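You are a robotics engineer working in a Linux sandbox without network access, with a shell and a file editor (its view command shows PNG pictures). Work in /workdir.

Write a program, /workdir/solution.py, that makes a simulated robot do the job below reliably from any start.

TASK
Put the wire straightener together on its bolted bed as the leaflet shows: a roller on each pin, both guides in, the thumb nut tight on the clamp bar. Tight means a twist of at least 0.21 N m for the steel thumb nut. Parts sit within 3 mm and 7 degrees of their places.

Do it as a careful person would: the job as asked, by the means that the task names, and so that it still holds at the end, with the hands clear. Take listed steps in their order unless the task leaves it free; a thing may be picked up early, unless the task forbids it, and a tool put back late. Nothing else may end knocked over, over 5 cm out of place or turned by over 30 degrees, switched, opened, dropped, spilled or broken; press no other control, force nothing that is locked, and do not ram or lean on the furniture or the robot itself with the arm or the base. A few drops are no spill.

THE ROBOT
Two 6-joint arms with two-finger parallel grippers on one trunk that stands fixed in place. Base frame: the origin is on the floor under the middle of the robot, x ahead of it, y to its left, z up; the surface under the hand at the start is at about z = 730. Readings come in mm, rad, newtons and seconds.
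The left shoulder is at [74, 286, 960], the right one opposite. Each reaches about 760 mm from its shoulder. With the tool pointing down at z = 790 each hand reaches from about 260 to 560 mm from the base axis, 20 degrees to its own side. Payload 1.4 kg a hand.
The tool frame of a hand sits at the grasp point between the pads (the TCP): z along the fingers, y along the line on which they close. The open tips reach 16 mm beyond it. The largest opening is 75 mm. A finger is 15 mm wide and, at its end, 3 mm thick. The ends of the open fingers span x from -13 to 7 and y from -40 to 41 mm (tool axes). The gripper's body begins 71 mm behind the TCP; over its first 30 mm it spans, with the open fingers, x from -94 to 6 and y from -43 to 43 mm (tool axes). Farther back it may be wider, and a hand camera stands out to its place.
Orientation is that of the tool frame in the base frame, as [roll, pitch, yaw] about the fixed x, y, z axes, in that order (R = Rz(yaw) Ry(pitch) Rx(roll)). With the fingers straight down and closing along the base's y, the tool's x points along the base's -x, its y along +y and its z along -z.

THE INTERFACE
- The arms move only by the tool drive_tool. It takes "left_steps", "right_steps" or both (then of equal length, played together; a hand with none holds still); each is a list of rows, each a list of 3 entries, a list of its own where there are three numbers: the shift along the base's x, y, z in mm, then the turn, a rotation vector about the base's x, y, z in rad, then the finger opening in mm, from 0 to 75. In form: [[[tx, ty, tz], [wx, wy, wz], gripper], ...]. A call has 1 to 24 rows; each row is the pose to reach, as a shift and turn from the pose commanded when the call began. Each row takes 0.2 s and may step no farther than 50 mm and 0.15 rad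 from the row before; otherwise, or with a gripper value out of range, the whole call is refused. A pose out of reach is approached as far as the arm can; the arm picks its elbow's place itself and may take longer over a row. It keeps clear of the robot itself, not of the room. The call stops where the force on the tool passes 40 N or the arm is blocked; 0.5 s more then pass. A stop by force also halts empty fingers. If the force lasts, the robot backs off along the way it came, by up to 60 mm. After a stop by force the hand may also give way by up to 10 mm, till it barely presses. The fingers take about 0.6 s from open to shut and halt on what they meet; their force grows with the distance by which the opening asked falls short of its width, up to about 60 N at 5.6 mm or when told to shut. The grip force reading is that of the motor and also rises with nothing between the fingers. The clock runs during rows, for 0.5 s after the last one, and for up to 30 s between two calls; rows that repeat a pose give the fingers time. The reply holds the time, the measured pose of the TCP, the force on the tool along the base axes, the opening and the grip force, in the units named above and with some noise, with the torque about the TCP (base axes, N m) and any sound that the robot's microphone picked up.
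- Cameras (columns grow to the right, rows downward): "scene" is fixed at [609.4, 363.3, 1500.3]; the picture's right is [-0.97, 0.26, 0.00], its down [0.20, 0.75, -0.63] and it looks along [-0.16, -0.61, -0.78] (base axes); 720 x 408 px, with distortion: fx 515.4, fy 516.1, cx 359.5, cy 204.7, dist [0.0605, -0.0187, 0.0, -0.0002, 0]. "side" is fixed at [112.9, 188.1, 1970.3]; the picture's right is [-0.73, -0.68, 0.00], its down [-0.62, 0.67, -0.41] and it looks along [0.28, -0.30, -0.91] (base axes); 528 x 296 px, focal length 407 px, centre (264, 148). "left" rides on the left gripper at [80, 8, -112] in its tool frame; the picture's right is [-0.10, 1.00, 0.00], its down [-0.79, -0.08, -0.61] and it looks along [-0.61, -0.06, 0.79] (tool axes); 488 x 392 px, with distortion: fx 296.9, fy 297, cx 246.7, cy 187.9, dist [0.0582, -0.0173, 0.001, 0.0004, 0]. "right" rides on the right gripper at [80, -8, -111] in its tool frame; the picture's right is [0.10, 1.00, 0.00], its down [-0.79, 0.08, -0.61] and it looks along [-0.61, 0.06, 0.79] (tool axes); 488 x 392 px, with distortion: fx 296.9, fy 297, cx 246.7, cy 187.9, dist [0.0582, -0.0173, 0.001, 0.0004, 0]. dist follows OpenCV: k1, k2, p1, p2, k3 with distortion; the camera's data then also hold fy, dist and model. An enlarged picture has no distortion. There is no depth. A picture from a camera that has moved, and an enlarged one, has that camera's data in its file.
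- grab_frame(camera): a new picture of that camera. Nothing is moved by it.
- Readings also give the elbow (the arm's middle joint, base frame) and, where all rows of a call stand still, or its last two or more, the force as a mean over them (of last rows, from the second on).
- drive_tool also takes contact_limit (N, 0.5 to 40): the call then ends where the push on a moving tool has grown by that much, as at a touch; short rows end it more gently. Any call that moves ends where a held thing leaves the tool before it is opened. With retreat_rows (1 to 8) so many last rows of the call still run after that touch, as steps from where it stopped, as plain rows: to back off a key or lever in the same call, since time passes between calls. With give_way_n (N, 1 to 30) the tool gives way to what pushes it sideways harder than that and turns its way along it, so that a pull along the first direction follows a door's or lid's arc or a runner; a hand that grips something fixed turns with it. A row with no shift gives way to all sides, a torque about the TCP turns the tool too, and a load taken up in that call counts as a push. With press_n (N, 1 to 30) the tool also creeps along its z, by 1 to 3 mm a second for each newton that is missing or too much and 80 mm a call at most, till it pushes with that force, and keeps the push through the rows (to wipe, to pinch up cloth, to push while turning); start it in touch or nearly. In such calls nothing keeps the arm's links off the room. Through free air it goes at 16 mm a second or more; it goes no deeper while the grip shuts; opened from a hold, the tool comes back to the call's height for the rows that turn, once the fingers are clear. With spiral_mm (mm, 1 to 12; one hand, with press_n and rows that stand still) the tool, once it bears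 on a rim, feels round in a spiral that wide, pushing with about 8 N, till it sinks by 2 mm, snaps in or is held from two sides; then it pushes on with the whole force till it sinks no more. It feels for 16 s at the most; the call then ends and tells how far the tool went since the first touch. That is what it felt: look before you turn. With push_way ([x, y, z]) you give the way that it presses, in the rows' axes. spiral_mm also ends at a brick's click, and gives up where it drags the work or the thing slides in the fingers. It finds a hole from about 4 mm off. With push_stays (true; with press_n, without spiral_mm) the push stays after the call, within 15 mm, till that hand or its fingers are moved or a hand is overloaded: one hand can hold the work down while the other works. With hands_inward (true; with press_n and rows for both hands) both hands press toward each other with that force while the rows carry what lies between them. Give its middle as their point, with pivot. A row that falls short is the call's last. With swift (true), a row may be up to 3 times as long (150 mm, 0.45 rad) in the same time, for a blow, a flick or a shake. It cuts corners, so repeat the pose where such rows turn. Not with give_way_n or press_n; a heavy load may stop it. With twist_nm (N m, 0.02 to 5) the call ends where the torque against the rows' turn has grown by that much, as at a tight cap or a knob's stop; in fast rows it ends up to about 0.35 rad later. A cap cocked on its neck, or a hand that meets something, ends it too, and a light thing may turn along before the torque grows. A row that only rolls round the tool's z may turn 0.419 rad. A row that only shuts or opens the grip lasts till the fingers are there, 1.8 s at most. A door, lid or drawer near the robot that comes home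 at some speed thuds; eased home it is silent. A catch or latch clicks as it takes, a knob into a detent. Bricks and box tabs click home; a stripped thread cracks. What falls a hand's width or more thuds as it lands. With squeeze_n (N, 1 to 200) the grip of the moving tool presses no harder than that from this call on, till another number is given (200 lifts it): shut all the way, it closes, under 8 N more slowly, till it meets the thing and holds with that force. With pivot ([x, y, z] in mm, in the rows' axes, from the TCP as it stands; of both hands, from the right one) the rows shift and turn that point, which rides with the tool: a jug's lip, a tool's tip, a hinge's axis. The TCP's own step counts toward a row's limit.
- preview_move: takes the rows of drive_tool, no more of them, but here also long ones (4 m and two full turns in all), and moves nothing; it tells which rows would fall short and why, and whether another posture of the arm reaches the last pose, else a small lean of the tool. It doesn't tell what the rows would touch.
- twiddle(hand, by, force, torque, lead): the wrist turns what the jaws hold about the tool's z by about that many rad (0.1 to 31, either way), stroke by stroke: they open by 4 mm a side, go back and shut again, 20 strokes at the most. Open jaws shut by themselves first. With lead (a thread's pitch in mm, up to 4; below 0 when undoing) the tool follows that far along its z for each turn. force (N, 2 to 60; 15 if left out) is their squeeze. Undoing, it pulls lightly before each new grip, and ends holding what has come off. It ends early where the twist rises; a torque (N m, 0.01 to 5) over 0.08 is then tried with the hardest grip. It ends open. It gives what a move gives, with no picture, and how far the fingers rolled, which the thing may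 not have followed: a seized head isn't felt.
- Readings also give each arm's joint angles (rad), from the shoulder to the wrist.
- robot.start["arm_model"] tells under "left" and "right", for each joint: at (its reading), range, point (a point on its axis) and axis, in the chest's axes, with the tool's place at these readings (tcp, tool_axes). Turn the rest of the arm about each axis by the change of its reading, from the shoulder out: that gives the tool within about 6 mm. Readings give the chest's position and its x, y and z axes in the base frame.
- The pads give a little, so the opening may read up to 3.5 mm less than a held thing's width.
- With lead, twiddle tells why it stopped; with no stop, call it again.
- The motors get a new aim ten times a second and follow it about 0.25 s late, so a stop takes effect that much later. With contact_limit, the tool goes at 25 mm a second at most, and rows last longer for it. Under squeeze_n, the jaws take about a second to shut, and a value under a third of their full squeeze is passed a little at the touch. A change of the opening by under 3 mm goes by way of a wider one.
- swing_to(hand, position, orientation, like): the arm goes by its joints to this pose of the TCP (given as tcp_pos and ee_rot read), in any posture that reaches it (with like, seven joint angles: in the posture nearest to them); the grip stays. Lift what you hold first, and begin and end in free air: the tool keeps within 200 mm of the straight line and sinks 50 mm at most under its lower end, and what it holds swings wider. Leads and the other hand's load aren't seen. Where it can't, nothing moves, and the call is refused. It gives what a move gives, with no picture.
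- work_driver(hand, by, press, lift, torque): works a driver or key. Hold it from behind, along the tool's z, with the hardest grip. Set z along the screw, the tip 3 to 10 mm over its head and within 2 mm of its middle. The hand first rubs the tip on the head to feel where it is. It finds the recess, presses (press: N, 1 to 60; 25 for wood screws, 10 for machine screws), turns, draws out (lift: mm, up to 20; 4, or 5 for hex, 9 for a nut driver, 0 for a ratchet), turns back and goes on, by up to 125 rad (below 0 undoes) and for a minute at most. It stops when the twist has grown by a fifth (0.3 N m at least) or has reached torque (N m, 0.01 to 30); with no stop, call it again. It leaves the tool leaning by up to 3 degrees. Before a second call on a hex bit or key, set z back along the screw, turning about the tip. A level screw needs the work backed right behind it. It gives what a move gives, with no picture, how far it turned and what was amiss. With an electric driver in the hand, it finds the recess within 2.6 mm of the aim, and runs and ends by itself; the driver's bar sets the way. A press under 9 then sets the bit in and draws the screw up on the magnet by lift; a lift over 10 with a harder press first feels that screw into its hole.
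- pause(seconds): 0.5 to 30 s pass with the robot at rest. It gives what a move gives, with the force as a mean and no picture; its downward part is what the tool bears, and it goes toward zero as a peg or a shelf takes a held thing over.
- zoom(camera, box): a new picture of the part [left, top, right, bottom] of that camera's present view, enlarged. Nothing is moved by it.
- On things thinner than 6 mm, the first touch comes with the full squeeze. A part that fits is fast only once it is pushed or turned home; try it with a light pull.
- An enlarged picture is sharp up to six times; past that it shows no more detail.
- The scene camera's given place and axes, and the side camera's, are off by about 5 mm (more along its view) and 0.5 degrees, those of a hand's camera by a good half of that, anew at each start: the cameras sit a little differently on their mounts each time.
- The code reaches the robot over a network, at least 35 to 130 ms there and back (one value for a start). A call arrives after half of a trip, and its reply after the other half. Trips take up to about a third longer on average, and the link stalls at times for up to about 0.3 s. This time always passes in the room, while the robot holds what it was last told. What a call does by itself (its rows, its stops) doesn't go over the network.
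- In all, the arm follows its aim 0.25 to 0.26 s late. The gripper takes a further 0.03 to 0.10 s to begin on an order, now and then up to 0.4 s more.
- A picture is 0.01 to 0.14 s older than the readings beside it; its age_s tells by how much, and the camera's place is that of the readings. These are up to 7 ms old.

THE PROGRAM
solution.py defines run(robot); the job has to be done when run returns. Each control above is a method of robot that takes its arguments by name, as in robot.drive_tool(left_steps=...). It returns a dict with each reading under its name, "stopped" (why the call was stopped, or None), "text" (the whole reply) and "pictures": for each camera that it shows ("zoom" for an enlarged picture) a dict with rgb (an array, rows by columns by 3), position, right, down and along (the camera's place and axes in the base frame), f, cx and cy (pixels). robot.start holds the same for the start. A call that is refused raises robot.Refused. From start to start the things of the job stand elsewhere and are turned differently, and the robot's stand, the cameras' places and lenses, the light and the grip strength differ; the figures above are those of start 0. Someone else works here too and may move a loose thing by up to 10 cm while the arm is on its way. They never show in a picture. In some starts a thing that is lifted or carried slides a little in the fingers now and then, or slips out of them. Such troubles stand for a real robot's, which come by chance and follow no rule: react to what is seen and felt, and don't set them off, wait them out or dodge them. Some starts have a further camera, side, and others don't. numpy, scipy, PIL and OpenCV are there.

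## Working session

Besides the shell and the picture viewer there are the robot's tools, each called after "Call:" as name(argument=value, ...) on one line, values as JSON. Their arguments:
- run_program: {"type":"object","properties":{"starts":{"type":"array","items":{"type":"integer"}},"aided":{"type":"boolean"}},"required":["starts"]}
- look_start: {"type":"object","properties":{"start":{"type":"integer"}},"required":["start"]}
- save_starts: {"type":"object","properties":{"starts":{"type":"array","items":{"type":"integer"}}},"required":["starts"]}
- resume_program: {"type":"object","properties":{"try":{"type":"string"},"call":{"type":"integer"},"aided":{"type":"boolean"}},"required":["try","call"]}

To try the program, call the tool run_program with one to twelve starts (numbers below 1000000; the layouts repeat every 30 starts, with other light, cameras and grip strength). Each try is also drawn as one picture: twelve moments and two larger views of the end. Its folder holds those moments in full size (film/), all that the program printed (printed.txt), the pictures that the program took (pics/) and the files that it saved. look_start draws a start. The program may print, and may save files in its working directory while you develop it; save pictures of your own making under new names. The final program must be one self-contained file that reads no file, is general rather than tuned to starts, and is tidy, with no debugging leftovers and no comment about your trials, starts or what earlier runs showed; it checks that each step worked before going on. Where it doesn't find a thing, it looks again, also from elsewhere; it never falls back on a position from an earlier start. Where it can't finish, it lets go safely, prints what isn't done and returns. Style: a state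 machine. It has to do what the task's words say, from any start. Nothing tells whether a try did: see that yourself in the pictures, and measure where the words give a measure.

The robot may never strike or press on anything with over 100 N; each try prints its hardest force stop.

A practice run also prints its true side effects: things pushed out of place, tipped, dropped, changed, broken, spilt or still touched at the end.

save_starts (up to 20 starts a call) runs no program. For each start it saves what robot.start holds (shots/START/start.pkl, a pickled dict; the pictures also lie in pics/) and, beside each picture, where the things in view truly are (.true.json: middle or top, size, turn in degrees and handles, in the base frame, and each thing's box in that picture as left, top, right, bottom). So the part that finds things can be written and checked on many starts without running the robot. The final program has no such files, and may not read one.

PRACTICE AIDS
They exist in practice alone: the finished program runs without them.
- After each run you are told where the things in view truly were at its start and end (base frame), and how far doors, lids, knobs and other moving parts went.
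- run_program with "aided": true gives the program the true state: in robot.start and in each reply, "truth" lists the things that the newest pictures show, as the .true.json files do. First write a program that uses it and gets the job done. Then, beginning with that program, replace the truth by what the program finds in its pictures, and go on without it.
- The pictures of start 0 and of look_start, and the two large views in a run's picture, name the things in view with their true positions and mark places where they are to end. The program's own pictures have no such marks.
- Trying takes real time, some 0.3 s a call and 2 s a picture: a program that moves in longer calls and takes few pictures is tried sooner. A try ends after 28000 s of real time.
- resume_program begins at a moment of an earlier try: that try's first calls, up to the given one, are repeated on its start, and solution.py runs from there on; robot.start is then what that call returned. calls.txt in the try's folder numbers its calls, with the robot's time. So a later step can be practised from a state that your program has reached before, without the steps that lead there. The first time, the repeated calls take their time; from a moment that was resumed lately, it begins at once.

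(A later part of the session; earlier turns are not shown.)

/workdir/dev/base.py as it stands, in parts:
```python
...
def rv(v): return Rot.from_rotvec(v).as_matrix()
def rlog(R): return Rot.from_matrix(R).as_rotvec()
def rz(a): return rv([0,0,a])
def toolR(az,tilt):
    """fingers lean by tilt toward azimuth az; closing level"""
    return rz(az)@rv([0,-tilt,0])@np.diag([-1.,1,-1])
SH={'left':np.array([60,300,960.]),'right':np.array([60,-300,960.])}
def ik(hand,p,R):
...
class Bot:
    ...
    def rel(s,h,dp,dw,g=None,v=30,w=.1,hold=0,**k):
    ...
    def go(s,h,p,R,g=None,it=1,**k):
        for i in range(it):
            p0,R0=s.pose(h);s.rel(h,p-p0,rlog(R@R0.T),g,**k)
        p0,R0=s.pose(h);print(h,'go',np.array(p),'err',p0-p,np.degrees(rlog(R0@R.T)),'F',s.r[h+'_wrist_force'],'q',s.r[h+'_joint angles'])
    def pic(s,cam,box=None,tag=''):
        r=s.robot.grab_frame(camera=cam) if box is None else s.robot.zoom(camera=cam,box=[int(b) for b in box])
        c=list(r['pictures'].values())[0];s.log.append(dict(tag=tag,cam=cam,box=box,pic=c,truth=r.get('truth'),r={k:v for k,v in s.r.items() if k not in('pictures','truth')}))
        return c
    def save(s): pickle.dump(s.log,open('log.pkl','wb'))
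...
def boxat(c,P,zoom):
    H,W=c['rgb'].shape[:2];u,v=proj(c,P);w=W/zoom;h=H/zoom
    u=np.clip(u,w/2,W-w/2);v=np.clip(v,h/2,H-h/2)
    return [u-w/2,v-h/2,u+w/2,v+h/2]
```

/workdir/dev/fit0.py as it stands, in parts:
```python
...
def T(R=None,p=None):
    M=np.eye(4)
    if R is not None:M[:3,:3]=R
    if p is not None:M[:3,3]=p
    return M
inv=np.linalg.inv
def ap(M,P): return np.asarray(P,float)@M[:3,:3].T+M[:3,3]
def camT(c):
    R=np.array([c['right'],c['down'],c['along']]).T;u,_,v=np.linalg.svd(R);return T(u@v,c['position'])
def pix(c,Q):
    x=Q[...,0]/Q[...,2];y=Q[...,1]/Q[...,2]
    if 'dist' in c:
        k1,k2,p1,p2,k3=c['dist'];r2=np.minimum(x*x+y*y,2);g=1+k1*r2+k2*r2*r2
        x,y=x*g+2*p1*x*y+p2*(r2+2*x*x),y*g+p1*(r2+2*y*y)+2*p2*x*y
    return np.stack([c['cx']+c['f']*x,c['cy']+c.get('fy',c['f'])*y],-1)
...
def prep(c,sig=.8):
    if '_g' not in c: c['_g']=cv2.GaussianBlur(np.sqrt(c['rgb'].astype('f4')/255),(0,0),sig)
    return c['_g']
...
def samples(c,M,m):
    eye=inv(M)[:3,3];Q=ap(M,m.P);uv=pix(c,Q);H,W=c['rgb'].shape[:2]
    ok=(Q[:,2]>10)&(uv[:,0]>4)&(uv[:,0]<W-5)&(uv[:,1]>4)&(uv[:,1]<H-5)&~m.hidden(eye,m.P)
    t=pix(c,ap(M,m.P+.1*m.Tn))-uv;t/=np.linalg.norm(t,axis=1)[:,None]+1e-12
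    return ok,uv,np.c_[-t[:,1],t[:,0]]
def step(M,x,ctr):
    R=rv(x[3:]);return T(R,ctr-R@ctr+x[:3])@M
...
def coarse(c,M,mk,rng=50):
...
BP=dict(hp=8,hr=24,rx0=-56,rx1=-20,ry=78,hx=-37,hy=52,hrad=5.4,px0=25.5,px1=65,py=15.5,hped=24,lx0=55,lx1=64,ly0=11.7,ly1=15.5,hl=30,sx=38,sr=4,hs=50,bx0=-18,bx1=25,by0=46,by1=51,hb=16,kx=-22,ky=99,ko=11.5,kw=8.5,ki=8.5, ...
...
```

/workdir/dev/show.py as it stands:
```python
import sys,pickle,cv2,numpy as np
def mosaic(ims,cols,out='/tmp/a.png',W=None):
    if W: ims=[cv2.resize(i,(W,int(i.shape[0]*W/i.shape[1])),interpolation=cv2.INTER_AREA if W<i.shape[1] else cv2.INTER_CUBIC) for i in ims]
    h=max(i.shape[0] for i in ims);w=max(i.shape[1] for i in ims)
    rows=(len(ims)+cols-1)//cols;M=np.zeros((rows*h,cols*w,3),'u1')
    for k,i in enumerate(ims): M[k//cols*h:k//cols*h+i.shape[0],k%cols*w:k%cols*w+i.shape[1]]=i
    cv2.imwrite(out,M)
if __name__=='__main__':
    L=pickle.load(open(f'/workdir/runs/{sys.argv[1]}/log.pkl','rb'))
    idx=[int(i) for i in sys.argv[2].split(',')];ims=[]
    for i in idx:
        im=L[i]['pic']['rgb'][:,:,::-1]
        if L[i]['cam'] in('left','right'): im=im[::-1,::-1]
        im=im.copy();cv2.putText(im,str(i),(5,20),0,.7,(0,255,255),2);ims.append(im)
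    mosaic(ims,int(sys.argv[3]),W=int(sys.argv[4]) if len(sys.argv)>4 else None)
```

View /tmp/a.png

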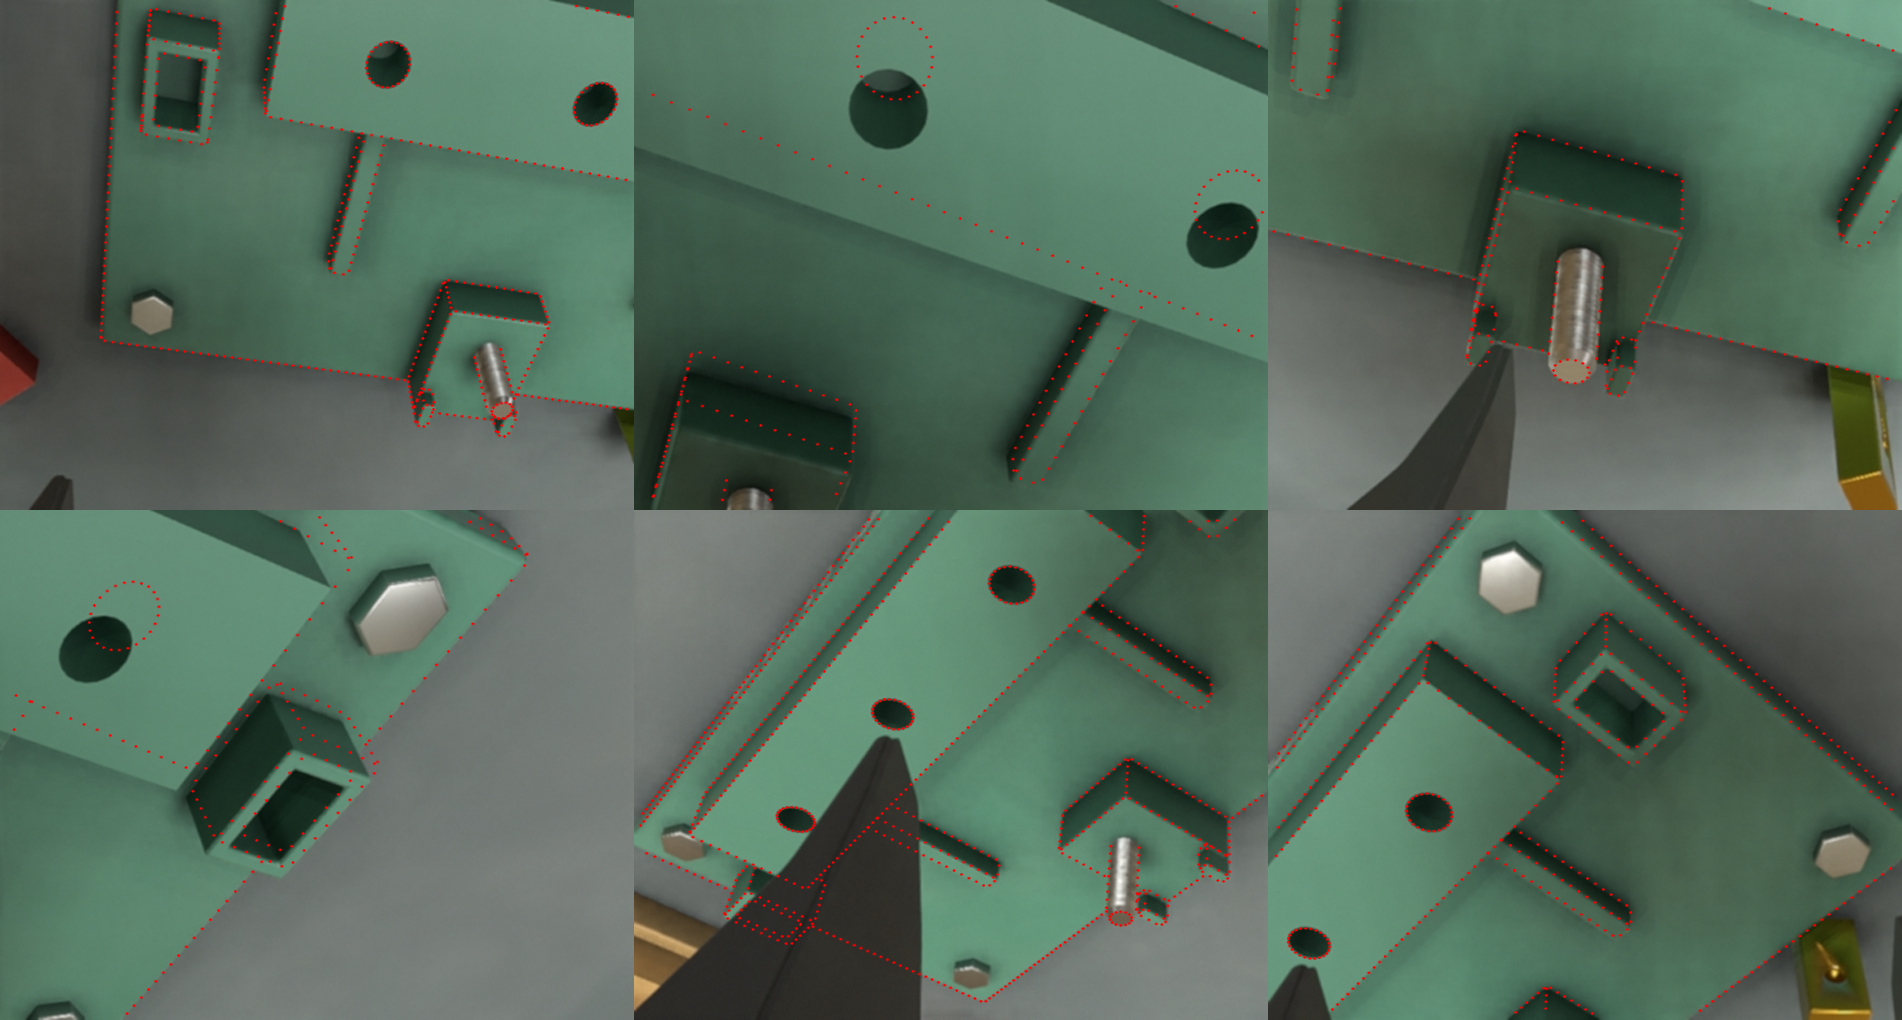

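```bash
cd /workdir/dev; cat > e3.py <<'E'
def run(robot):
    b=Bot(robot);D=np.radians
    sc=robot.start['pictures']['scene']
    rng=np.random.default_rng(1)
    b.go('left',np.array([400,200,1050.]),toolR(0,.5))
    p=np.array([560,130,1080.]);v=p-sc['position'];v/=np.linalg.norm(v)
    z=np.cross([0,0,1.],v);z/=np.linalg.norm(z)
    if z[0]<0:z=-z
    y=-v;x=np.cross(y,z)
    R1=np.array([x,y,z]).T;x=v;y=np.cross(z,x);R2=np.array([x,y,z]).T
    for R,gs in((R1,(0,)),(R2,(0,30,75))):
        b.go('left',p,R,it=2)
        for g in gs:
            b.rel('left',[0,0,0],[0,0,0],g,hold=4)
            b.pic('scene',boxat(sc,p-25*z,3.5),'f')
            if g==0:b.pic('scene',boxat(sc,p-70*z,1.3),'f')
    b.go('left',np.array([400,200,1050.]),toolR(0,.5))
    b.go('left',np.array([330,130,900.]),toolR(0,0))
    for g in (0,10,30,50,75):
        b.rel('left',[0,0,0],[0,0,0],g,hold=4);c=b.pic('left',None,'own');print(g,b.r['left_opening'],b.r['left_grasp_force'])
        if g in(0,30):b.pic('left',[244-61,130,244+61,228],'own')
    b.go('left',np.array([250,380,1000.]),toolR(0,0))
    for h,s in(('right',1),('left',-1)):
        b.go(h,np.array([450,-s*100,900.]),toolR(s*.4,.3))
        n=0
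        while n<18:
            p=np.array([rng.uniform(450,600),rng.uniform(-130,80),rng.uniform(830,930)]);R=toolR(s*.5+rng.uniform(-1.1,1.1),rng.uniform(0,.7))
            k=ik(h,p,R)
            if k['d']>505 or abs(k['roll'])>1.8 or k['q5']<.1 or k['q5']>1.45:continue
            c=p+R@[80,0,-112];u=R.T@(np.array([520,-16,745])-c);u/=np.linalg.norm(u)
            if u@[-.45,0,.89]<.93 or c[2]<850:continue
            n+=1;b.go(h,p,R);b.pic(h,None,'cal')
        if h=='right':
            b.go(h,np.array([520,-30,820.]),toolR(.4,.5),it=2);b.pic(h,None,'step')
            for d in ([1,0,0],[1,0,0],[1,0,0],[2,0,0],[-2,0,0],[-2,0,0],[-2,0,0],[0,2,0],[0,2,0],[0,2,0],[0,-2,0],[0,-2,0],[0,-2,0],[0,0,-3],[0,0,-3],[0,0,-6],[0,0,3],[0,0,3],[0,0,6]):
                b.rel(h,d,[0,0,0]);b.pic(h,None,'step')
        b.go(h,np.array([250,-s*380,1000.]),toolR(0,0))
    b.save()
E
cat base.py e3.py > ../solution.py
```

```text
(no output)
```

Call:
run_program(starts=[0])

```text
start 0: the program ran to its end; ended at 148 s after 147 calls; force stops 0; side effects: none; picture: runs/007_start0/film.png
truly, at the start (base frame, mm): slide block middle [392.0, -102.0, 738.0], turned -67.0 degrees; axle pin middle [362.0, -192.0, 763.0], turned -91.0 degrees; grooved roller middle [326.0, 96.0, 737.0], turned -173.0 degrees; axle pin middle [400.0, -193.0, 763.0], turned -91.0 degrees; grooved roller middle [299.0, -147.0, 737.0], turned 178.0 degrees; axle pin middle [438.0, -193.0, 763.0], turned -91.0 degrees; grooved roller middle [429.0, -295.0, 737.0], turned 151.0 degrees; axle pin middle [476.0, -194.0, 763.0], turned -91.0 degrees; grooved roller middle [316.0, -381.0, 737.0], turned -77.0 degrees; axle pin middle [514.0, -195.0, 763.0], turned -91.0 degrees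; grooved roller middle [450.0, -358.0, 737.0], turned -98.0 degrees; wire guide middle [249.0, -284.0, 748.0], turned 70.0 degrees; wire guide middle [595.0, 54.0, 748.0], turned -50.0 degrees; clamp bar middle [593.0, -180.0, 736.0], turned -46.0 degrees; steel thumb nut middle [603.0, -267.0, 737.0], turned 159.0 degrees; pin rack middle [438.0, -193.0, 743.0], turned -91.0 degrees
truly, at the end (base frame, mm): slide block middle [392.0, -102.0, 738.0], turned -67.0 degrees; axle pin middle [362.0, -192.0, 763.0], turned -91.0 degrees; grooved roller middle [326.0, 96.0, 737.0], turned -173.0 degrees; axle pin middle [400.0, -193.0, 763.0], turned -91.0 degrees; grooved roller middle [299.0, -147.0, 737.0], turned 178.0 degrees; axle pin middle [438.0, -193.0, 763.0], turned -91.0 degrees; grooved roller middle [429.0, -295.0, 737.0], turned 151.0 degrees; axle pin middle [476.0, -194.0, 763.0], turned -91.0 degrees; grooved roller middle [316.0, -381.0, 737.0], turned -77.0 degrees; axle pin middle [514.0, -195.0, 763.0], turned -91.0 degrees; grooved roller middle [450.0, -358.0, 737.0], turned -98.0 degrees; wire guide middle [249.0, -284.0, 748.0], turned 70.0 degrees; wire guide middle [595.0, 54.0, 748.0], turned -50.0 degrees; clamp bar middle [593.0, -180.0, 736.0], turned -46.0 degrees; steel thumb nut middle [603.0, -267.0, 737.0], turned 159.0 degrees; copper reel middle [390.0, 295.0, 740.0], turned -90.0 degrees
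truly, parts that move: brown reel box right front ear turns from 90 (shut) to 0 (open) degrees: -0 at the start, -0 to -0 on the way, -0 at the end
.524, 0.674, 0.0, 1.497, 0.475, 1.682, 0.185]
left go [520.71  53.06 843.8 ] err [ 9.79 -4.46  7.  ] [-1.68 -2.07 -0.41] F [-4.8, 3.0, -0.2] q [0.48, 0.899, 0.0, 1.054, 0.773, 1.492, -0.176]
left go [515.43  -4.41 879.88] err [-3.03 -1.59 -5.28] [ 0.14  0.84 -1.81] F [-0.8, -0.8, -1.0] q [0.583, 0.895, 0.0, 0.979, 0.803, 1.501, -0.12]
left go [484.92  22.36 878.38] err [ 2.38 -0.96  3.92] [-0.7  -0.45 -0.75] F [-3.7, 3.0, -0.4] q [0.574, 0.998, 0.0, 0.717, 1.216, 1.724, 0.679]
left go [500.53  14.76 851.84] err [-4.03  4.44 -0.44] [ 1.33 -0.3   3.02] F [-5.5, 2.4, -0.8] q [0.578, 1.038, 0.0, 0.766, 1.079, 1.541, -0.195]
left go [482.83  -4.11 882.99] err [-4.53  2.81 -4.79] [ 0.64  1.26 -2.81] F [4.4, -2.6, 1.4] q [0.621, 0.834, 0.0, 1.056, 0.869, 1.548, -0.044]
left go [493.35  21.2  843.29] err [ 7.85 -5.7   7.21] [-1.43 -2.57 -0.01] F [-4.3, 3.2, -1.1] q [0.574, 1.009, 0.0, 0.834, 0.998, 1.585, 0.035]
left go [477.79  43.61 910.09] err [-1.99  2.89 -5.69] [1.34 0.4  2.56] F [0.1, -1.0, -1.0] q [0.555, 0.901, 0.0, 0.813, 1.215, 1.524, -0.264]
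left go [466.59 -36.45 840.98] err [-7.09  3.25  3.52] [ 0.9   1.49 -3.24] F [0.4, -2.3, 1.1] q [0.709, 0.86, 0.0, 1.148, 0.738, 1.67, 0.227]
left go [456.71  42.37 853.69] err [ 5.99 -7.67 -2.59] [-0.24 -1.22  0.36] F [2.8, -2.8, -0.8] q [0.635, 0.696, 0.0, 1.41, 0.691, 1.899, 0.749]
left go [473.43  74.29 921.33] err [3.77 5.21 4.17] [-0.32 -0.6   3.44] F [-2.5, 0.3, -0.5] q [0.374, 0.459, 0.0, 1.552, 0.625, 1.082, -0.717]
left go [499.05  65.55 909.13] err [-8.75 -0.75 -1.93] [-0.47  0.91 -3.45] F [-4.0, 2.6, -1.3] q [0.456, 0.524, 0.0, 1.513, 0.543, 1.361, -0.288]
left go [451.47 -30.65 888.92] err [ 9.03 -6.25 -0.72] [-0.66 -0.92 -0.12] F [-2.0, 1.7, -1.3] q [0.728, 1.052, 0.0, 0.593, 1.304, 1.881, 1.051]
left go [470.04  39.26 890.59] err [-3.04  7.04 -2.79] [ 1.09 -0.85  3.53] F [0.2, 0.5, -0.6] q [0.524, 0.599, 0.0, 1.431, 0.686, 1.349, -0.499]
left go [469.56  11.37 895.5 ] err [ 4.34 -3.37  4.3 ] [-0.77 -1.3  -0.34] F [-4.1, 1.1, 0.0] q [0.586, 0.887, 0.0, 0.86, 1.171, 1.271, -0.977]
left go [455.84  31.32 854.  ] err [-10.24   4.48  -4.  ] [-0.02  2.62 -3.15] F [3.0, -2.7, -0.1] q [0.574, 0.674, 0.0, 1.443, 0.677, 1.412, -0.316]
left go [451.65   4.23 853.16] err [ 7.85 -5.03  4.54] [ 0.73 -1.4   0.07] F [-5.0, 2.8, -0.4] q [0.616, 1.058, 0.0, 0.703, 1.311, 1.719, 1.115]
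left go [ 250.  380. 1000.] err [-3.4  1.2 -5. ] [1.81 0.16 3.13] F [0.4, 0.4, -1.0] q [-0.328, -0.108, 0.0, 1.868, 1.374, 1.6, -0.272]
```

```bash
cd /workdir/dev; python3 show.py 007_start0 0,1,2,4,5,3,6,7,10 3 640
```

```text
(no output)
```

View /tmp/a.png

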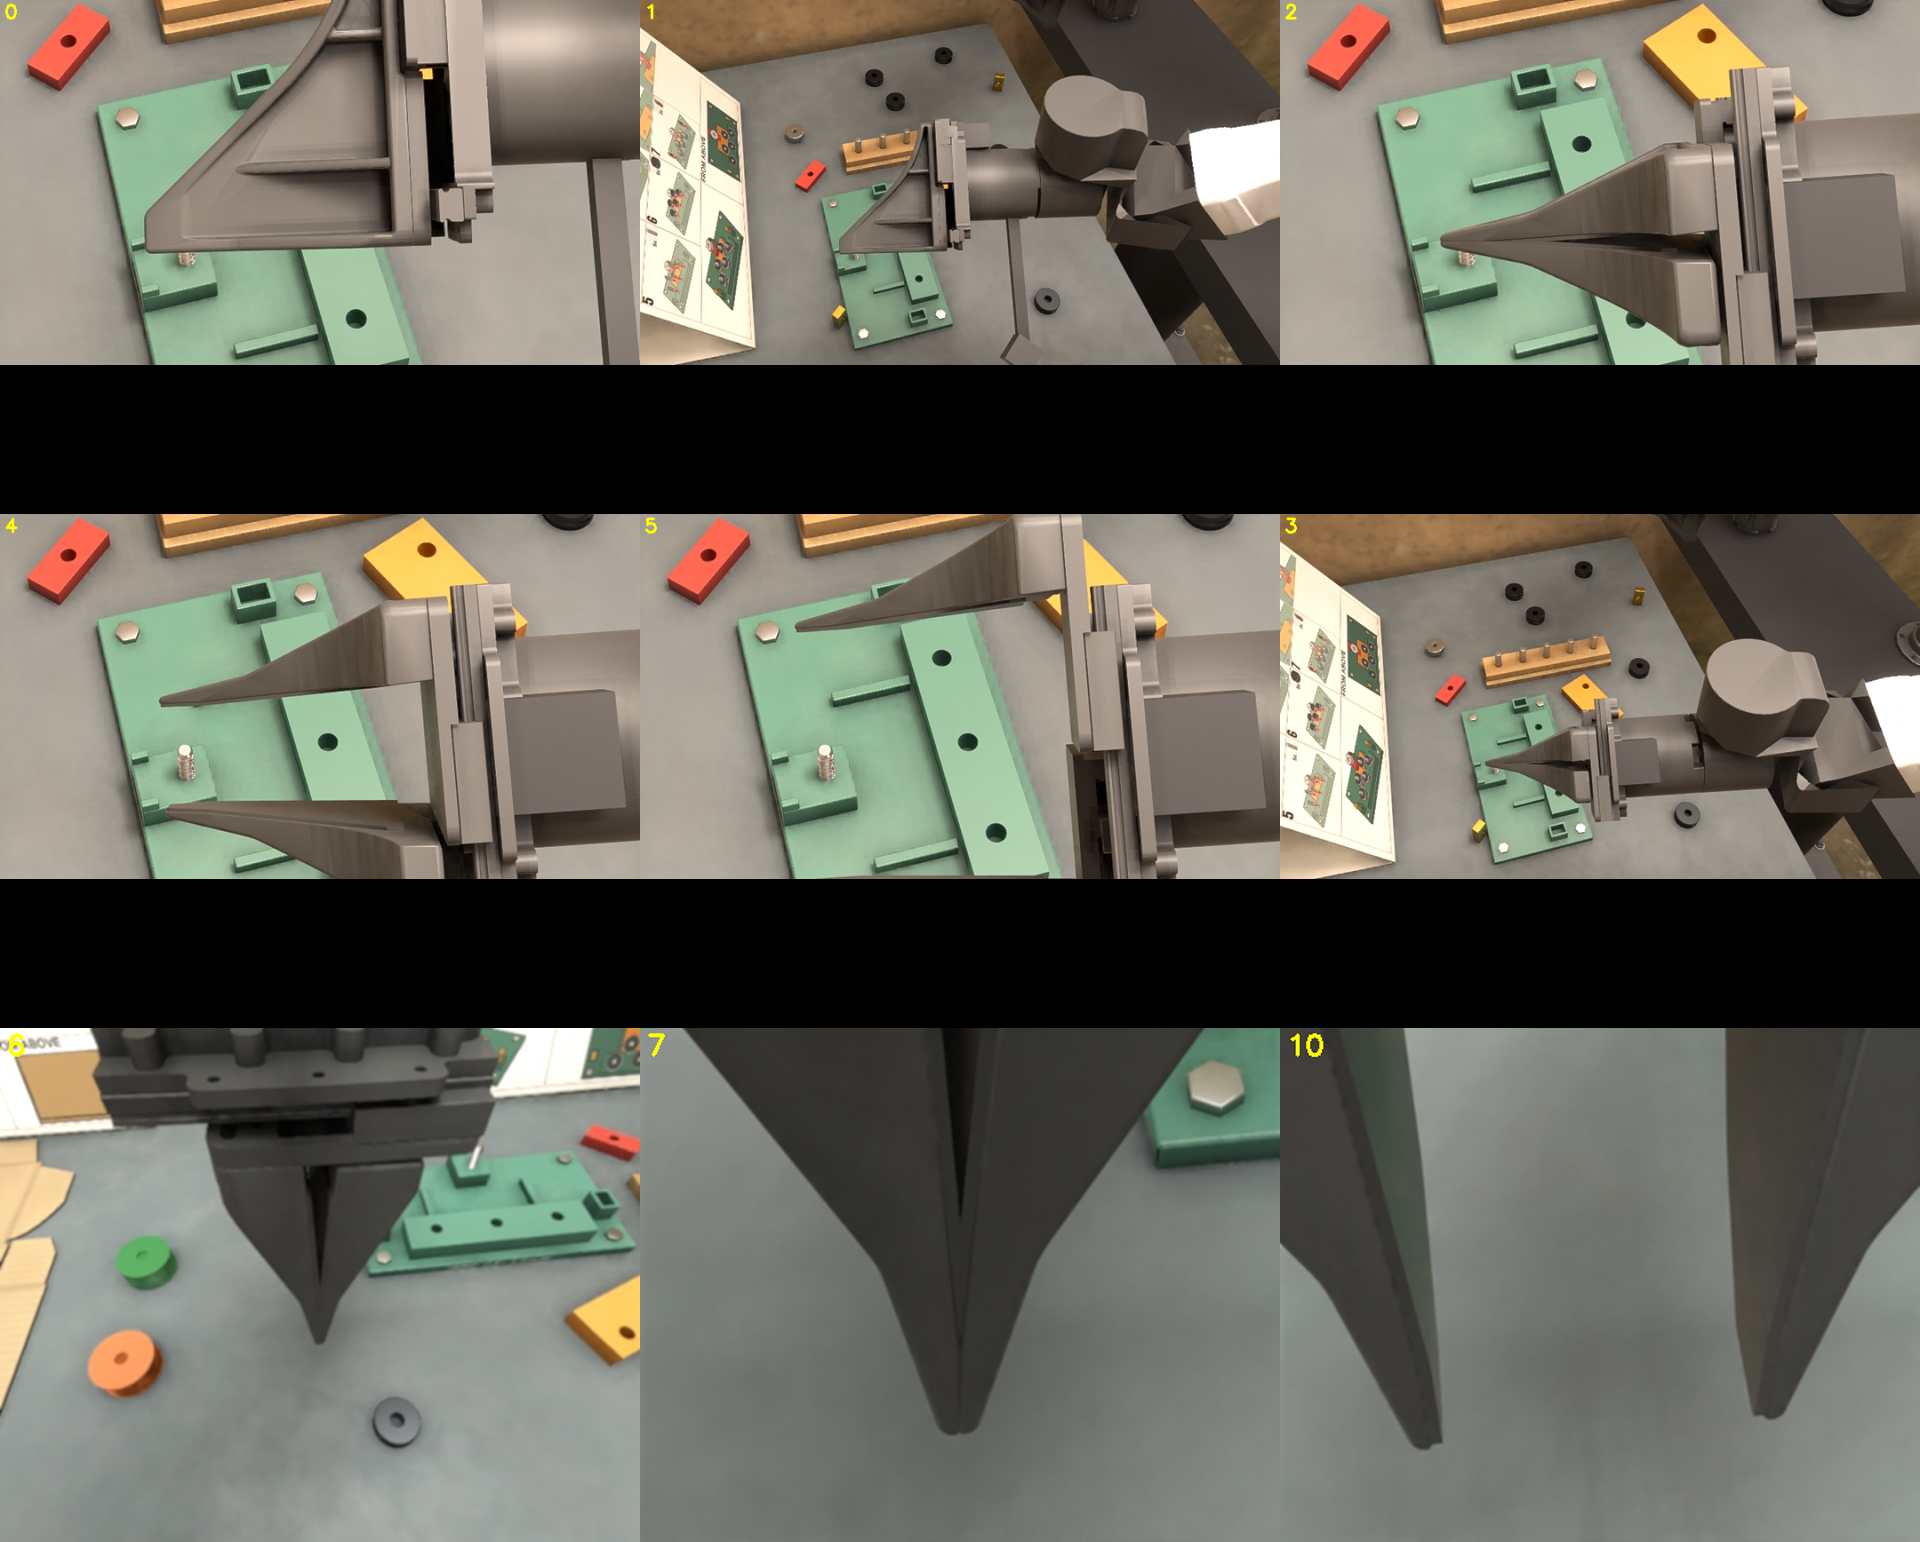

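```bash
cd /workdir/dev; cat > m3.py <<'E'
from fit0 import *
import fit0
from show import mosaic
L=pickle.load(open('../runs/007_start0/log.pkl','rb'))
BP.update(hx=-36.6,px0=26,px1=64.2,py=15.2,hped=23.7,hl=31,hs=50.4,kx=-21.7,ko=11,kw=8.1,ki=8.4,kj=5.4,hrad=5.1,hb=15.7,hp=8.2)
B=T(rz(-.0046),[519.3,-16.5,730]);out=[]
def cands(c,uv,nr,rng):
    g=prep(c);ts=np.arange(-rng-1,rng+1.01,.5);tg=np.c_[-nr[:,1],nr[:,0]];prof=0
    for k in(-1.5,0,1.5):
        q=(uv[:,None]+ts[None,:,None]*nr[:,None]+k*tg[:,None]).astype('f4')
        prof=prof+cv2.remap(g,q[...,0],q[...,1],cv2.INTER_CUBIC,borderMode=cv2.BORDER_REPLICATE)/3
    d=np.linalg.norm(prof[:,2:]-prof[:,:-2],axis=2)/1.732;a,b,cc=d[:,:-2],d[:,1:-1],d[:,2:]
    return ts[2:-2]+.25*np.clip((a-cc)/np.minimum(a-2*b+cc,-1e-9),-1,1),np.where((b>=a)&(b>cc),b,0)
def refine2(c,M,mk,sigs):
    dark=cv2.dilate((cv2.blur(c['rgb'],(5,5)).astype(int)@[-1,2,-1]<14).astype('u1')&(cv2.blur(c['rgb'],(5,5)).max(2)<75),np.ones((5,5),'u1'))
    dark=cv2.dilate(cv2.morphologyEx(dark,cv2.MORPH_OPEN,np.ones((9,9),'u1')),np.ones((3,3),'u1'))
    for sig in sigs:
        m=mk(inv(M)[:3,3]);ok,uv,nr=samples(c,M,m);ok[ok]&=dark[uv[ok,1].astype(int),uv[ok,0].astype(int)]==0
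        P=m.P[ok];uv=uv[ok];nr=nr[ok];off,st=cands(c,uv,nr,np.ceil(3*sig));ctr=ap(M,P).mean(0);st=st**2/(st**2+.012**2)
        for it in range(4):
            f=lambda x:((pix(c,ap(step(M,x,ctr),P))-uv)*nr).sum(1)
            r0=f(np.zeros(6));J=np.array([(f(np.eye(6)[i]*e)-r0)/e for i,e in enumerate([.01]*3+[1e-4]*3)]).T
            e=r0[:,None]-off;w=st*np.exp(-.5*(e/sig)**2);W=w.sum(1);r=(w*e).sum(1)/(W+1e-9);w=W/(W+.15)
            M=step(M,-np.linalg.solve(J.T@(J*w[:,None])+np.diag([.01]*3+[30]*3),J.T@(w*r)),ctr)
    return M,w.mean(),len(w)
E={}
for i,l in enumerate(L):
    if l['tag'] not in('cal','step'):continue
    c=l['pic'];C=camT(c);h=l['cam'];best=[]
    for M in ([inv(C)@B]+([inv(C@E[h])@B] if h in E else [])):
        M=coarse(c,M,bed);best.append(refine2(c,M,bed,[4,3,2,2,1.4,1,.7]))
    M,q,n=max(best,key=lambda b:b[1]);Ct=B@inv(M)
    if q>.55:E[h]=inv(C)@Ct
    X=inv(C)@Ct;print(i,h,l['tag'],round(q,2),n,X[:3,3],np.degrees(rlog(X[:3,:3])))
    out.append((h,l['tag'],q,l['r'],C,Ct))
pickle.dump(out,open('cal.pkl','wb'))
E
time python3 m3.py
```

```text
13 right cal 0.74 684 [14.73 -5.74 -9.97] [-3.41 -2.97  2.9 ]
14 right cal 0.74 888 [ 14.47  -6.   -11.87] [-3.31 -2.56  2.83]
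15 right cal 0.73 494 [ 11.92  -5.48 -13.22] [-3.57 -2.17  2.65]
16 right cal 0.73 519 [ 12.15  -9.82 -14.53] [-2.94 -1.24  5.22]
17 right cal 0.75 1021 [ 15.71  -6.4  -10.64] [-3.57 -3.23  3.05]
18 right cal 0.76 774 [15.08 -9.44 -8.57] [-3.86 -2.21  3.7 ]
19 right cal 0.76 1026 [  4.85  -7.52 -13.98] [-0.53 -0.72  6.58]
20 right cal 0.73 1012 [18.17 -4.55 -6.15] [-2.81 -4.38  2.63]
21 right cal 0.76 935 [ 13.71  -7.99 -10.77] [-3.26 -2.51  3.24]
22 right cal 0.76 925 [ 14.45 -11.57  -8.54] [-3.65 -1.84  4.4 ]
23 right cal 0.73 939 [15.05 -8.32 -9.98] [-3.34 -2.7   3.55]
24 right cal 0.76 909 [17.57 -8.16 -5.87] [-3.65 -3.02  3.35]
25 right cal 0.73 845 [16.9  -7.82 -6.54] [-3.24 -3.43  3.31]
26 right cal 0.74 929 [16.63 -4.66 -8.18] [-2.55 -4.2   2.17]
27 right cal 0.75 575 [ 11.71 -12.52 -11.75] [-3.45 -1.42  5.  ]
28 right cal 0.76 1070 [  6.7   -9.68 -13.47] [-1.3  -0.98  6.34]
29 right cal 0.78 640 [ 10.08 -11.97 -15.34] [-2.31 -1.17  5.84]
30 right cal 0.73 523 [ 11.56  -7.23 -12.87] [-3.63 -2.38  3.38]
31 right step 0.71 653 [  9.19  -8.93 -14.29] [-3.01 -1.43  5.22]
32 right step 0.71 649 [  9.96  -8.82 -14.34] [-3.02 -1.33  5.18]
33 right step 0.7 638 [  9.88  -8.75 -14.43] [-3.03 -1.33  5.16]
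34 right step 0.7 628 [  9.34  -8.92 -14.41] [-3.02 -1.33  5.22]
35 right step 0.69 605 [ 10.46  -8.89 -14.84] [-3.05 -1.26  5.07]
36 right step 0.71 612 [  9.35  -8.89 -14.19] [-2.95 -1.38  5.18]
37 right step 0.71 679 [  8.95  -9.62 -13.76] [-2.91 -1.49  5.19]
38 right step 0.7 706 [  9.03  -9.7  -13.85] [-2.85 -1.46  5.2 ]
39 right step 0.7 691 [  8.68  -9.48 -13.96] [-2.9  -1.52  5.24]
40 right step 0.7 679 [  8.81  -9.22 -14.14] [-2.9  -1.52  5.27]
41 right step 0.7 621 [  8.67  -8.93 -14.24] [-3.04 -1.5   5.26]
42 right step 0.7 622 [ 10.04  -8.99 -14.04] [-2.97 -1.35  5.19]
43 right step 0.7 672 [ 11.22  -9.31 -13.77] [-2.9  -1.33  5.12]
44 right step 0.7 719 [ 11.03  -9.75 -14.04] [-2.84 -1.32  5.15]
45 right step 0.7 706 [ 10.57  -9.12 -13.94] [-2.91 -1.39  5.15]
46 right step 0.7 714 [ 10.07  -9.04 -13.99] [-2.96 -1.4   5.16]
47 right step 0.7 730 [ 10.48  -8.59 -14.19] [-3.02 -1.34  5.13]
48 right step 0.71 737 [ 10.21  -9.21 -13.92] [-2.95 -1.39  5.13]
49 right step 0.7 737 [ 10.29  -9.68 -13.93] [-2.9  -1.39  5.13]
50 right step 0.69 681 [ 10.02  -9.73 -13.93] [-2.9  -1.47  5.19]
51 left cal 0.77 824 [ 9.11  3.38 -1.58] [ 3.33  2.09 -0.15]
52 left cal 0.75 873 [ 8.62 -2.37 -5.9 ] [ 4.2   1.59 -0.98]
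53 left cal 0.75 879 [ 5.57 -2.22 -9.41] [ 3.84  0.55 -2.21]
54 left cal 0.74 660 [  5.58  -5.7  -10.6 ] [ 3.72  0.59 -1.92]
55 left cal 0.77 908 [ 8.28  2.27 -2.71] [3.21 2.26 0.42]
56 left cal 0.75 980 [  5.98  -2.61 -11.92] [ 4.09  1.   -2.27]
57 left cal 0.76 860 [  7.58  -4.32 -10.37] [ 4.13  0.83 -1.67]
58 left cal 0.76 958 [ 7.47 -1.48 -8.91] [ 3.92  1.11 -1.39]
59 left cal 0.76 1043 [ 3.83 -5.58 -9.67] [ 3.43  0.6  -2.3 ]
60 left cal 0.75 931 [ 9.86 -2.66 -8.  ] [ 4.27  1.16 -0.59]
61 left cal 0.72 820 [ 8.77 -0.24  0.25] [3.24 1.84 1.08]
62 left cal 0.72 746 [ -0.61  -2.52 -13.67] [ 2.74  0.5  -4.41]
63 left cal 0.75 809 [  5.56  -4.15 -12.1 ] [ 3.54  0.57 -2.81]
64 left cal 0.75 990 [11.21  1.02  4.22] [2.38 2.56 1.34]
65 left cal 0.74 954 [  1.87  -5.91 -12.23] [ 3.36  0.27 -3.32]
66 left cal 0.74 642 [ -3.4   -8.79 -15.92] [ 1.91  0.04 -4.2 ]
67 left cal 0.75 1018 [  4.8   -4.62 -11.07] [ 3.72  0.26 -2.66]
68 left cal 0.77 897 [6.41 5.32 3.62] [1.96 3.5  0.81]
real	0m30.365s
user	0m28.301s
sys	0m2.216s
```

```bash
cd /workdir/dev; cat > m4.py <<'E'
from fit0 import *
from scipy.optimize import least_squares
O=pickle.load(open('cal.pkl','rb'))
def chain(h,q):
    """q: yaw, shoulder, elbow, wrist pitch, wrist yaw, roll (own convention)"""
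    M=T(None,SH[h]);fr=[]
    for off,ax,a in (([0,0,0],[0,0,1],q[0]),([20,0,0],[0,1,0],q[1]),([0,0,264],[0,1,0],q[2]-np.pi/2),([245,0,60],[0,1,0],q[3]-np.pi/2),([0,0,-74],[1,0,0],q[4]),([0,0,0],[0,0,-1],q[5])):
        M=M@T(None,off);fr.append((M[:3,3].copy(),M[:3,:3]@ax));M=M@T(rv(np.array(ax)*a))
    return M@T(np.diag([-1.,1,-1]),[-44,0,-166.3]),fr
def qof(h,r):
    p=np.array(r[h+'_tcp_pos']);R=Rot.from_euler('xyz',r[h+'_ee_rot']).as_matrix();k=ik(h,p,R)
    return np.array([k[n] for n in('yaw','q2','q4','q5','q6','roll')]),T(R,p)
def grav(h,q):
    M,fr=chain(h,q);pts=[((fr[1][0]+fr[2][0])/2,1.4,1),((fr[2][0]+fr[3][0])/2,1.0,2),(fr[3][0]*.5+fr[4][0]*.5,.45,3),(fr[4][0],.4,4),(ap(M,[-44,0,-100]),.7,5)]
    return np.array([sum(np.cross((p-o)/1000,[0,0,-9.81*m])@a for p,m,l in pts if l>=j) for j,(o,a) in enumerate(fr)])
if __name__=='__main__':
  for h in SH:
    D=[(qof(h,r),C,Ct,tag) for hh,tag,q,r,C,Ct in O if hh==h]
    print(h,'fk check',(inv(D[0][0][1])@chain(h,D[0][0][0])[0])[:3,3])
    X=np.mean([(inv(d[0][1])@d[1]) for d in D],0);u,_,v=np.linalg.svd(X[:3,:3]);X[:3,:3]=u@v
    G=[grav(h,d[0][0]) for d in D]
    for mode in('off','off+g','off+g+sc'):
        def f(x,prior=True):
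            r=[]
            for ((q,M),C,Ct,tag),g in zip(D,G):
                qq=q+x[:6]+(x[18:24]*g if 'g' in mode else 0)+(x[24:30]*(q-D[0][0][0]) if 'sc' in mode else 0)
                P=T(rv(x[15:18]),x[12:15])@chain(h,qq)[0];E=inv(P)@Ct@inv(X@T(rv(x[9:12]),x[6:9]))
                r.append(np.r_[E[:3,3],np.degrees(rlog(E[:3,:3]))*3]*(1 if tag=='cal' or not prior else .2))
            if not prior:return np.array(r)
            return np.r_[np.ravel(r),x/np.r_[[.1]*6,[2]*3,[.005]*3,[2]*3,[.002]*3,[.02]*6,[.05]*6]]
        x=least_squares(f,np.zeros(30),x_scale='jac').x;r=f(x,False);r[:,3:]/=3
        print(mode,'rms',r[:18].std(0),'\n off',np.degrees(x[:6]),'cam',x[6:9],np.degrees(x[9:12]),'base',x[12:15],'g',np.degrees(x[18:24]),'sc',x[24:30]*100)
    print('g',np.mean(G,0),np.std(G,0))
    # per-joint residuals vs direction of the last move
    prev=None
    for (q,M),C,Ct,tag in D:
        Tt=inv(T(rv(x[15:18]),x[12:15]))@Ct@inv(X@T(rv(x[9:12]),x[6:9]));k=ik(h,Tt[:3,3],Tt[:3,:3]);qt=np.array([k[n] for n in('yaw','q2','q4','q5','q6','roll')])
        if prev is not None and (tag=='step' or h=='left'):print(tag,'dq',np.degrees(q-prev[0]).round(1 if tag=='cal' else 2),'res',np.degrees(qt-q-x[:6]-x[18:24]*grav(h,q)-x[24:30]*(q-D[0][0][0])),*(('read',M[:3,3]-prev[1],'true',Tt[:3,3]-prev[2]) if tag=='step' else ()))
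        prev=q,M[:3,3],Tt[:3,3]
E
python3 m4.py
```

```text
left fk check [0. 0. 0.]
off rms [1.07 1.12 1.17 0.27 0.23 0.28] 
 off [ 0.82  1.04 -2.17  5.02  0.06 -1.12] cam [-0.82 -1.18 -2.77] [ 0.08 -0.07 -0.02] base [ 2.9   2.33 -3.15] g [0. 0. 0. 0. 0. 0.] sc [0. 0. 0. 0. 0. 0.]
off+g rms [1.04 1.15 1.13 0.28 0.22 0.29] 
 off [ 0.93  2.06 -3.18  5.04 -0.01 -1.02] cam [-0.95 -0.55 -2.85] [ 0.01 -0.08 -0.02] base [ 2.44  2.61 -2.11] g [ 0.   -0.06  0.15 -0.28  0.68  0.  ] sc [0. 0. 0. 0. 0. 0.]
off+g+sc rms [0.93 1.1  1.06 0.26 0.18 0.22] 
 off [ 0.86  0.99 -1.49  4.18 -0.08 -1.21] cam [-0.71  0.05 -3.03] [-0.16 -0.07 -0.02] base [ 2.29  2.74 -0.67] g [-0.    0.06 -0.16  1.66  0.25 -0.  ] sc [-0.71 -0.38  1.22  3.39 -1.17  0.59]
g [ 0.   11.56  5.45  0.46  0.01 -0.  ] [0.   1.   0.15 0.17 0.08 0.  ]
cal dq [ -0.8 -11.8  24.1 -28.7  -0.4  20.6] res [ 0.17 -0.04  0.05 -0.25 -0.16  0.31]
cal dq [  2.5  12.9 -25.4  17.1 -11.1  20.7] res [-0.12  0.59 -1.39  1.13 -0.17  0.15]
cal dq [-5.9 -0.2 -4.3  1.7  0.6 -3.2] res [-0.21 -0.44  1.08 -0.84 -0.11  0.01]
cal dq [  0.5   6.1 -15.2  23.8  12.8 -45.8] res [-0.23  0.13 -0.4   0.23  0.1  -0.26]
cal dq [ -0.2   2.3   2.9  -7.8 -10.6  50.1] res [ 0.    0.68 -1.61  0.92  0.44  0.09]
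cal dq [ -2.4 -11.9  16.8 -12.2   0.5  -8.6] res [ 0.02 -0.24  0.76 -0.8  -0.01 -0.2 ]
cal dq [  2.7  10.1 -12.9   7.4   2.   -4.5] res [-0.06  0.3  -0.79  0.83  0.29 -0.19]
cal dq [ 1.1 -6.2 -1.2 12.6 -3.4 17.1] res [-0.14 -0.44  1.27 -1.15  0.22  0.1 ]
cal dq [ -8.8  -2.5  19.4 -27.5   8.4 -28.1] res [-0.06 -0.1   0.31 -0.41 -0.   -0.13]
cal dq [  4.2  -9.3  14.9  -2.7  13.  -29.9] res [-0.05 -0.06  0.36 -0.31 -0.1   0.12]
cal dq [ 14.9 -13.6   8.1  -3.9 -46.8  83.9] res [ 0.08  0.38 -1.05  1.43 -0.47  0.6 ]
cal dq [ -4.6   3.8  -2.4  -4.5  16.1 -24.5] res [ 0.22 -0.38  0.51 -0.28 -0.04 -0.29]
cal dq [-15.6  30.2 -52.4  43.4  29.8 -76.8] res [ 0.06 -0.64  1.53 -0.66 -0.12  0.2 ]
cal dq [ 11.6 -26.   47.9 -35.4 -30.5  88.8] res [-0.   -0.01  0.18 -0.03 -0.19  0.37]
cal dq [ -3.6  16.5 -32.8  27.9  -4.5  27.5] res [ 0.26  0.21 -0.63  0.54  0.1   0.04]
cal dq [  0.7 -12.2  33.4 -28.2   8.1 -37.9] res [ 0.01  0.07  0.09 -0.28  0.05 -0.22]
cal dq [ -2.4  21.8 -42.2  36.   17.5 -82. ] res [-0.    0.59 -1.14  0.71  0.14 -0.16]
right fk check [0. 0. 0.]
off rms [1.48 1.15 1.1  0.22 0.34 0.4 ] 
 off [-0.21  0.75 -1.05 -1.99  2.26  4.56] cam [-1.93 -2.61 -8.01] [-0.17 -0.12  0.04] base [-7.09 -5.04 -3.34] g [0. 0. 0. 0. 0. 0.] sc [0. 0. 0. 0. 0. 0.]
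off+g rms [1.28 1.26 1.04 0.22 0.29 0.38] 
 off [ 0.02 -1.57 -3.99 -2.17  1.99  4.78] cam [-1.98 -3.17 -7.79] [-0.13 -0.05  0.1 ] base [-6.   -4.57 -3.59] g [-0.    0.13  0.74 -0.48 -0.21  0.  ] sc [0. 0. 0. 0. 0. 0.]
off+g+sc rms [1.21 1.17 0.98 0.25 0.26 0.32] 
 off [-0.07 -2.48 -0.23 -3.48  1.98  4.58] cam [-2.36 -2.67 -7.18] [-0.28 -0.04  0.12] base [-4.75 -4.34 -2.32] g [ 0.    0.15  0.32  1.22 -0.08 -0.  ] sc [ 1.42 -0.22 -0.    2.97  0.23  0.88]
g [ 0.   11.52  5.44  0.56 -0.01 -0.  ] [0.   0.73 0.12 0.16 0.07 0.  ]
step dq [ 11.38  15.99  -3.77 -11.28 -21.07  35.95] res [-0.17 -0.24  0.6  -0.4  -0.11 -0.13] read [   1.5   75.7 -104.9] true [   2.06   78.9  -106.57]
step dq [-0.14  0.1  -0.03 -0.2  -0.29  0.37] res [-0.02 -0.27  0.63 -0.32 -0.01 -0.29] read [ 1.6 -1.2 -0.4] true [ 0.52 -0.08 -0.37]
step dq [-0.02  0.19 -0.26 -0.04 -0.06  0.07] res [-0.01 -0.24  0.57 -0.29  0.06 -0.37] read [ 1.1  0.3 -0.2] true [ 1.07  0.58 -0.18]
step dq [ 0.09  0.17 -0.31  0.09  0.   -0.03] res [-0.12 -0.27  0.65 -0.38  0.12 -0.36] read [0.4 1.2 0.1] true [0.83 0.39 0.01]
step dq [-0.13  0.52 -0.78 -0.03  0.03  0.07] res [ 0.06 -0.25  0.6  -0.34 -0.03 -0.44] read [ 3.2  0.7 -0.3] true [ 2.61  1.73 -0.31]
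step dq [ 0.12 -0.07  0.14 -0.   -0.04 -0.04] res [-0.11 -0.15  0.51 -0.27  0.08 -0.4 ] read [-1.   0.6 -0.1] true [-0.41 -0.39 -0.61]
step dq [ 0.1  -0.08  0.71 -0.03 -0.08  0.03] res [-0.17 -0.05  0.49 -0.25  0.09 -0.37] read [-3.4 -1.2 -3.1] true [-3.2  -1.76 -3.85]
step dq [-0.01 -0.32  0.69 -0.14  0.04  0.01] res [-0.18  0.01  0.38 -0.18  0.09 -0.38] read [-2.1 -1.2 -0.7] true [-1.86 -1.15 -0.71]
step dq [ 0.15  0.08 -0.28  0.03  0.02  0.12] res [-0.2  -0.1   0.52 -0.27 -0.02 -0.31] read [0.3 2.  0.8] true [0.3  1.57 1.14]
step dq [ 0.32  0.08 -0.26 -0.02 -0.19  0.27] res [-0.23 -0.15  0.53 -0.24  0.04 -0.3 ] read [-0.2  3.   0.8] true [-0.25  2.92  1.14]
step dq [ 0.21  0.2  -0.86  0.05 -0.19  0.23] res [-0.24 -0.23  0.62 -0.41  0.12 -0.38] read [2.6 3.5 2.9] true [2.8  3.7  3.37]
step dq [-0.16  0.05 -0.13  0.14  0.01  0.01] res [-0.08 -0.23  0.69 -0.44  0.11 -0.36] read [ 0.8 -1.3  0.1] true [-0.22 -0.14 -0.34]
step dq [-0.21 -0.16  0.85 -0.23  0.05 -0.04] res [ 0.11 -0.04  0.38 -0.18 -0.02 -0.27] read [-1.9 -3.3 -2.9] true [-2.34 -1.9  -3.19]
step dq [-0.24 -0.06  0.52  0.05  0.08  0.04] res [ 0.13 -0.01  0.43 -0.24 -0.07 -0.33] read [-1.5 -3.2 -2.4] true [-1.45 -3.25 -2.83]
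step dq [-0.04  0.04  0.2  -0.47  0.01 -0.1 ] res [ 0.1  -0.05  0.38 -0.19 -0.09 -0.23] read [ 0.8  0.  -0.8] true [ 1.12 -0.17 -0.14]
step dq [ 0.12  0.02  0.46 -0.63 -0.11  0.15] res [-0.03 -0.13  0.53 -0.35  0.02 -0.4 ] read [-0.5  0.8 -1.8] true [ 0.   -0.01 -1.63]
step dq [-0.12  0.22  0.57 -0.99  0.13 -0.07] res [ 0.09 -0.12  0.4  -0.24 -0.11 -0.32] read [ 0.6 -0.6 -3.8] true [ 0.48  0.23 -3.14]
step dq [ 0.07 -0.06  0.1  -0.09 -0.06 -0.04] res [ 0.02 -0.05  0.45 -0.25 -0.08 -0.28] read [-0.3  0.4  0.1] true [-0.4  -0.26 -0.79]
step dq [-0.03 -0.1   0.04 -0.06 -0.05  0.06] res [ 0.05  0.02  0.44 -0.22 -0.02 -0.34] read [ 0.4 -0.2  0.7] true [ 0.02 -0.01  0.1 ]
step dq [ 0.09 -0.6  -0.4   0.64  0.07 -0.05] res [-0.04 -0.01  0.39 -0.06 -0.08 -0.28] read [0.5 1.5 6.7] true [0.65 0.45 6.96]
```

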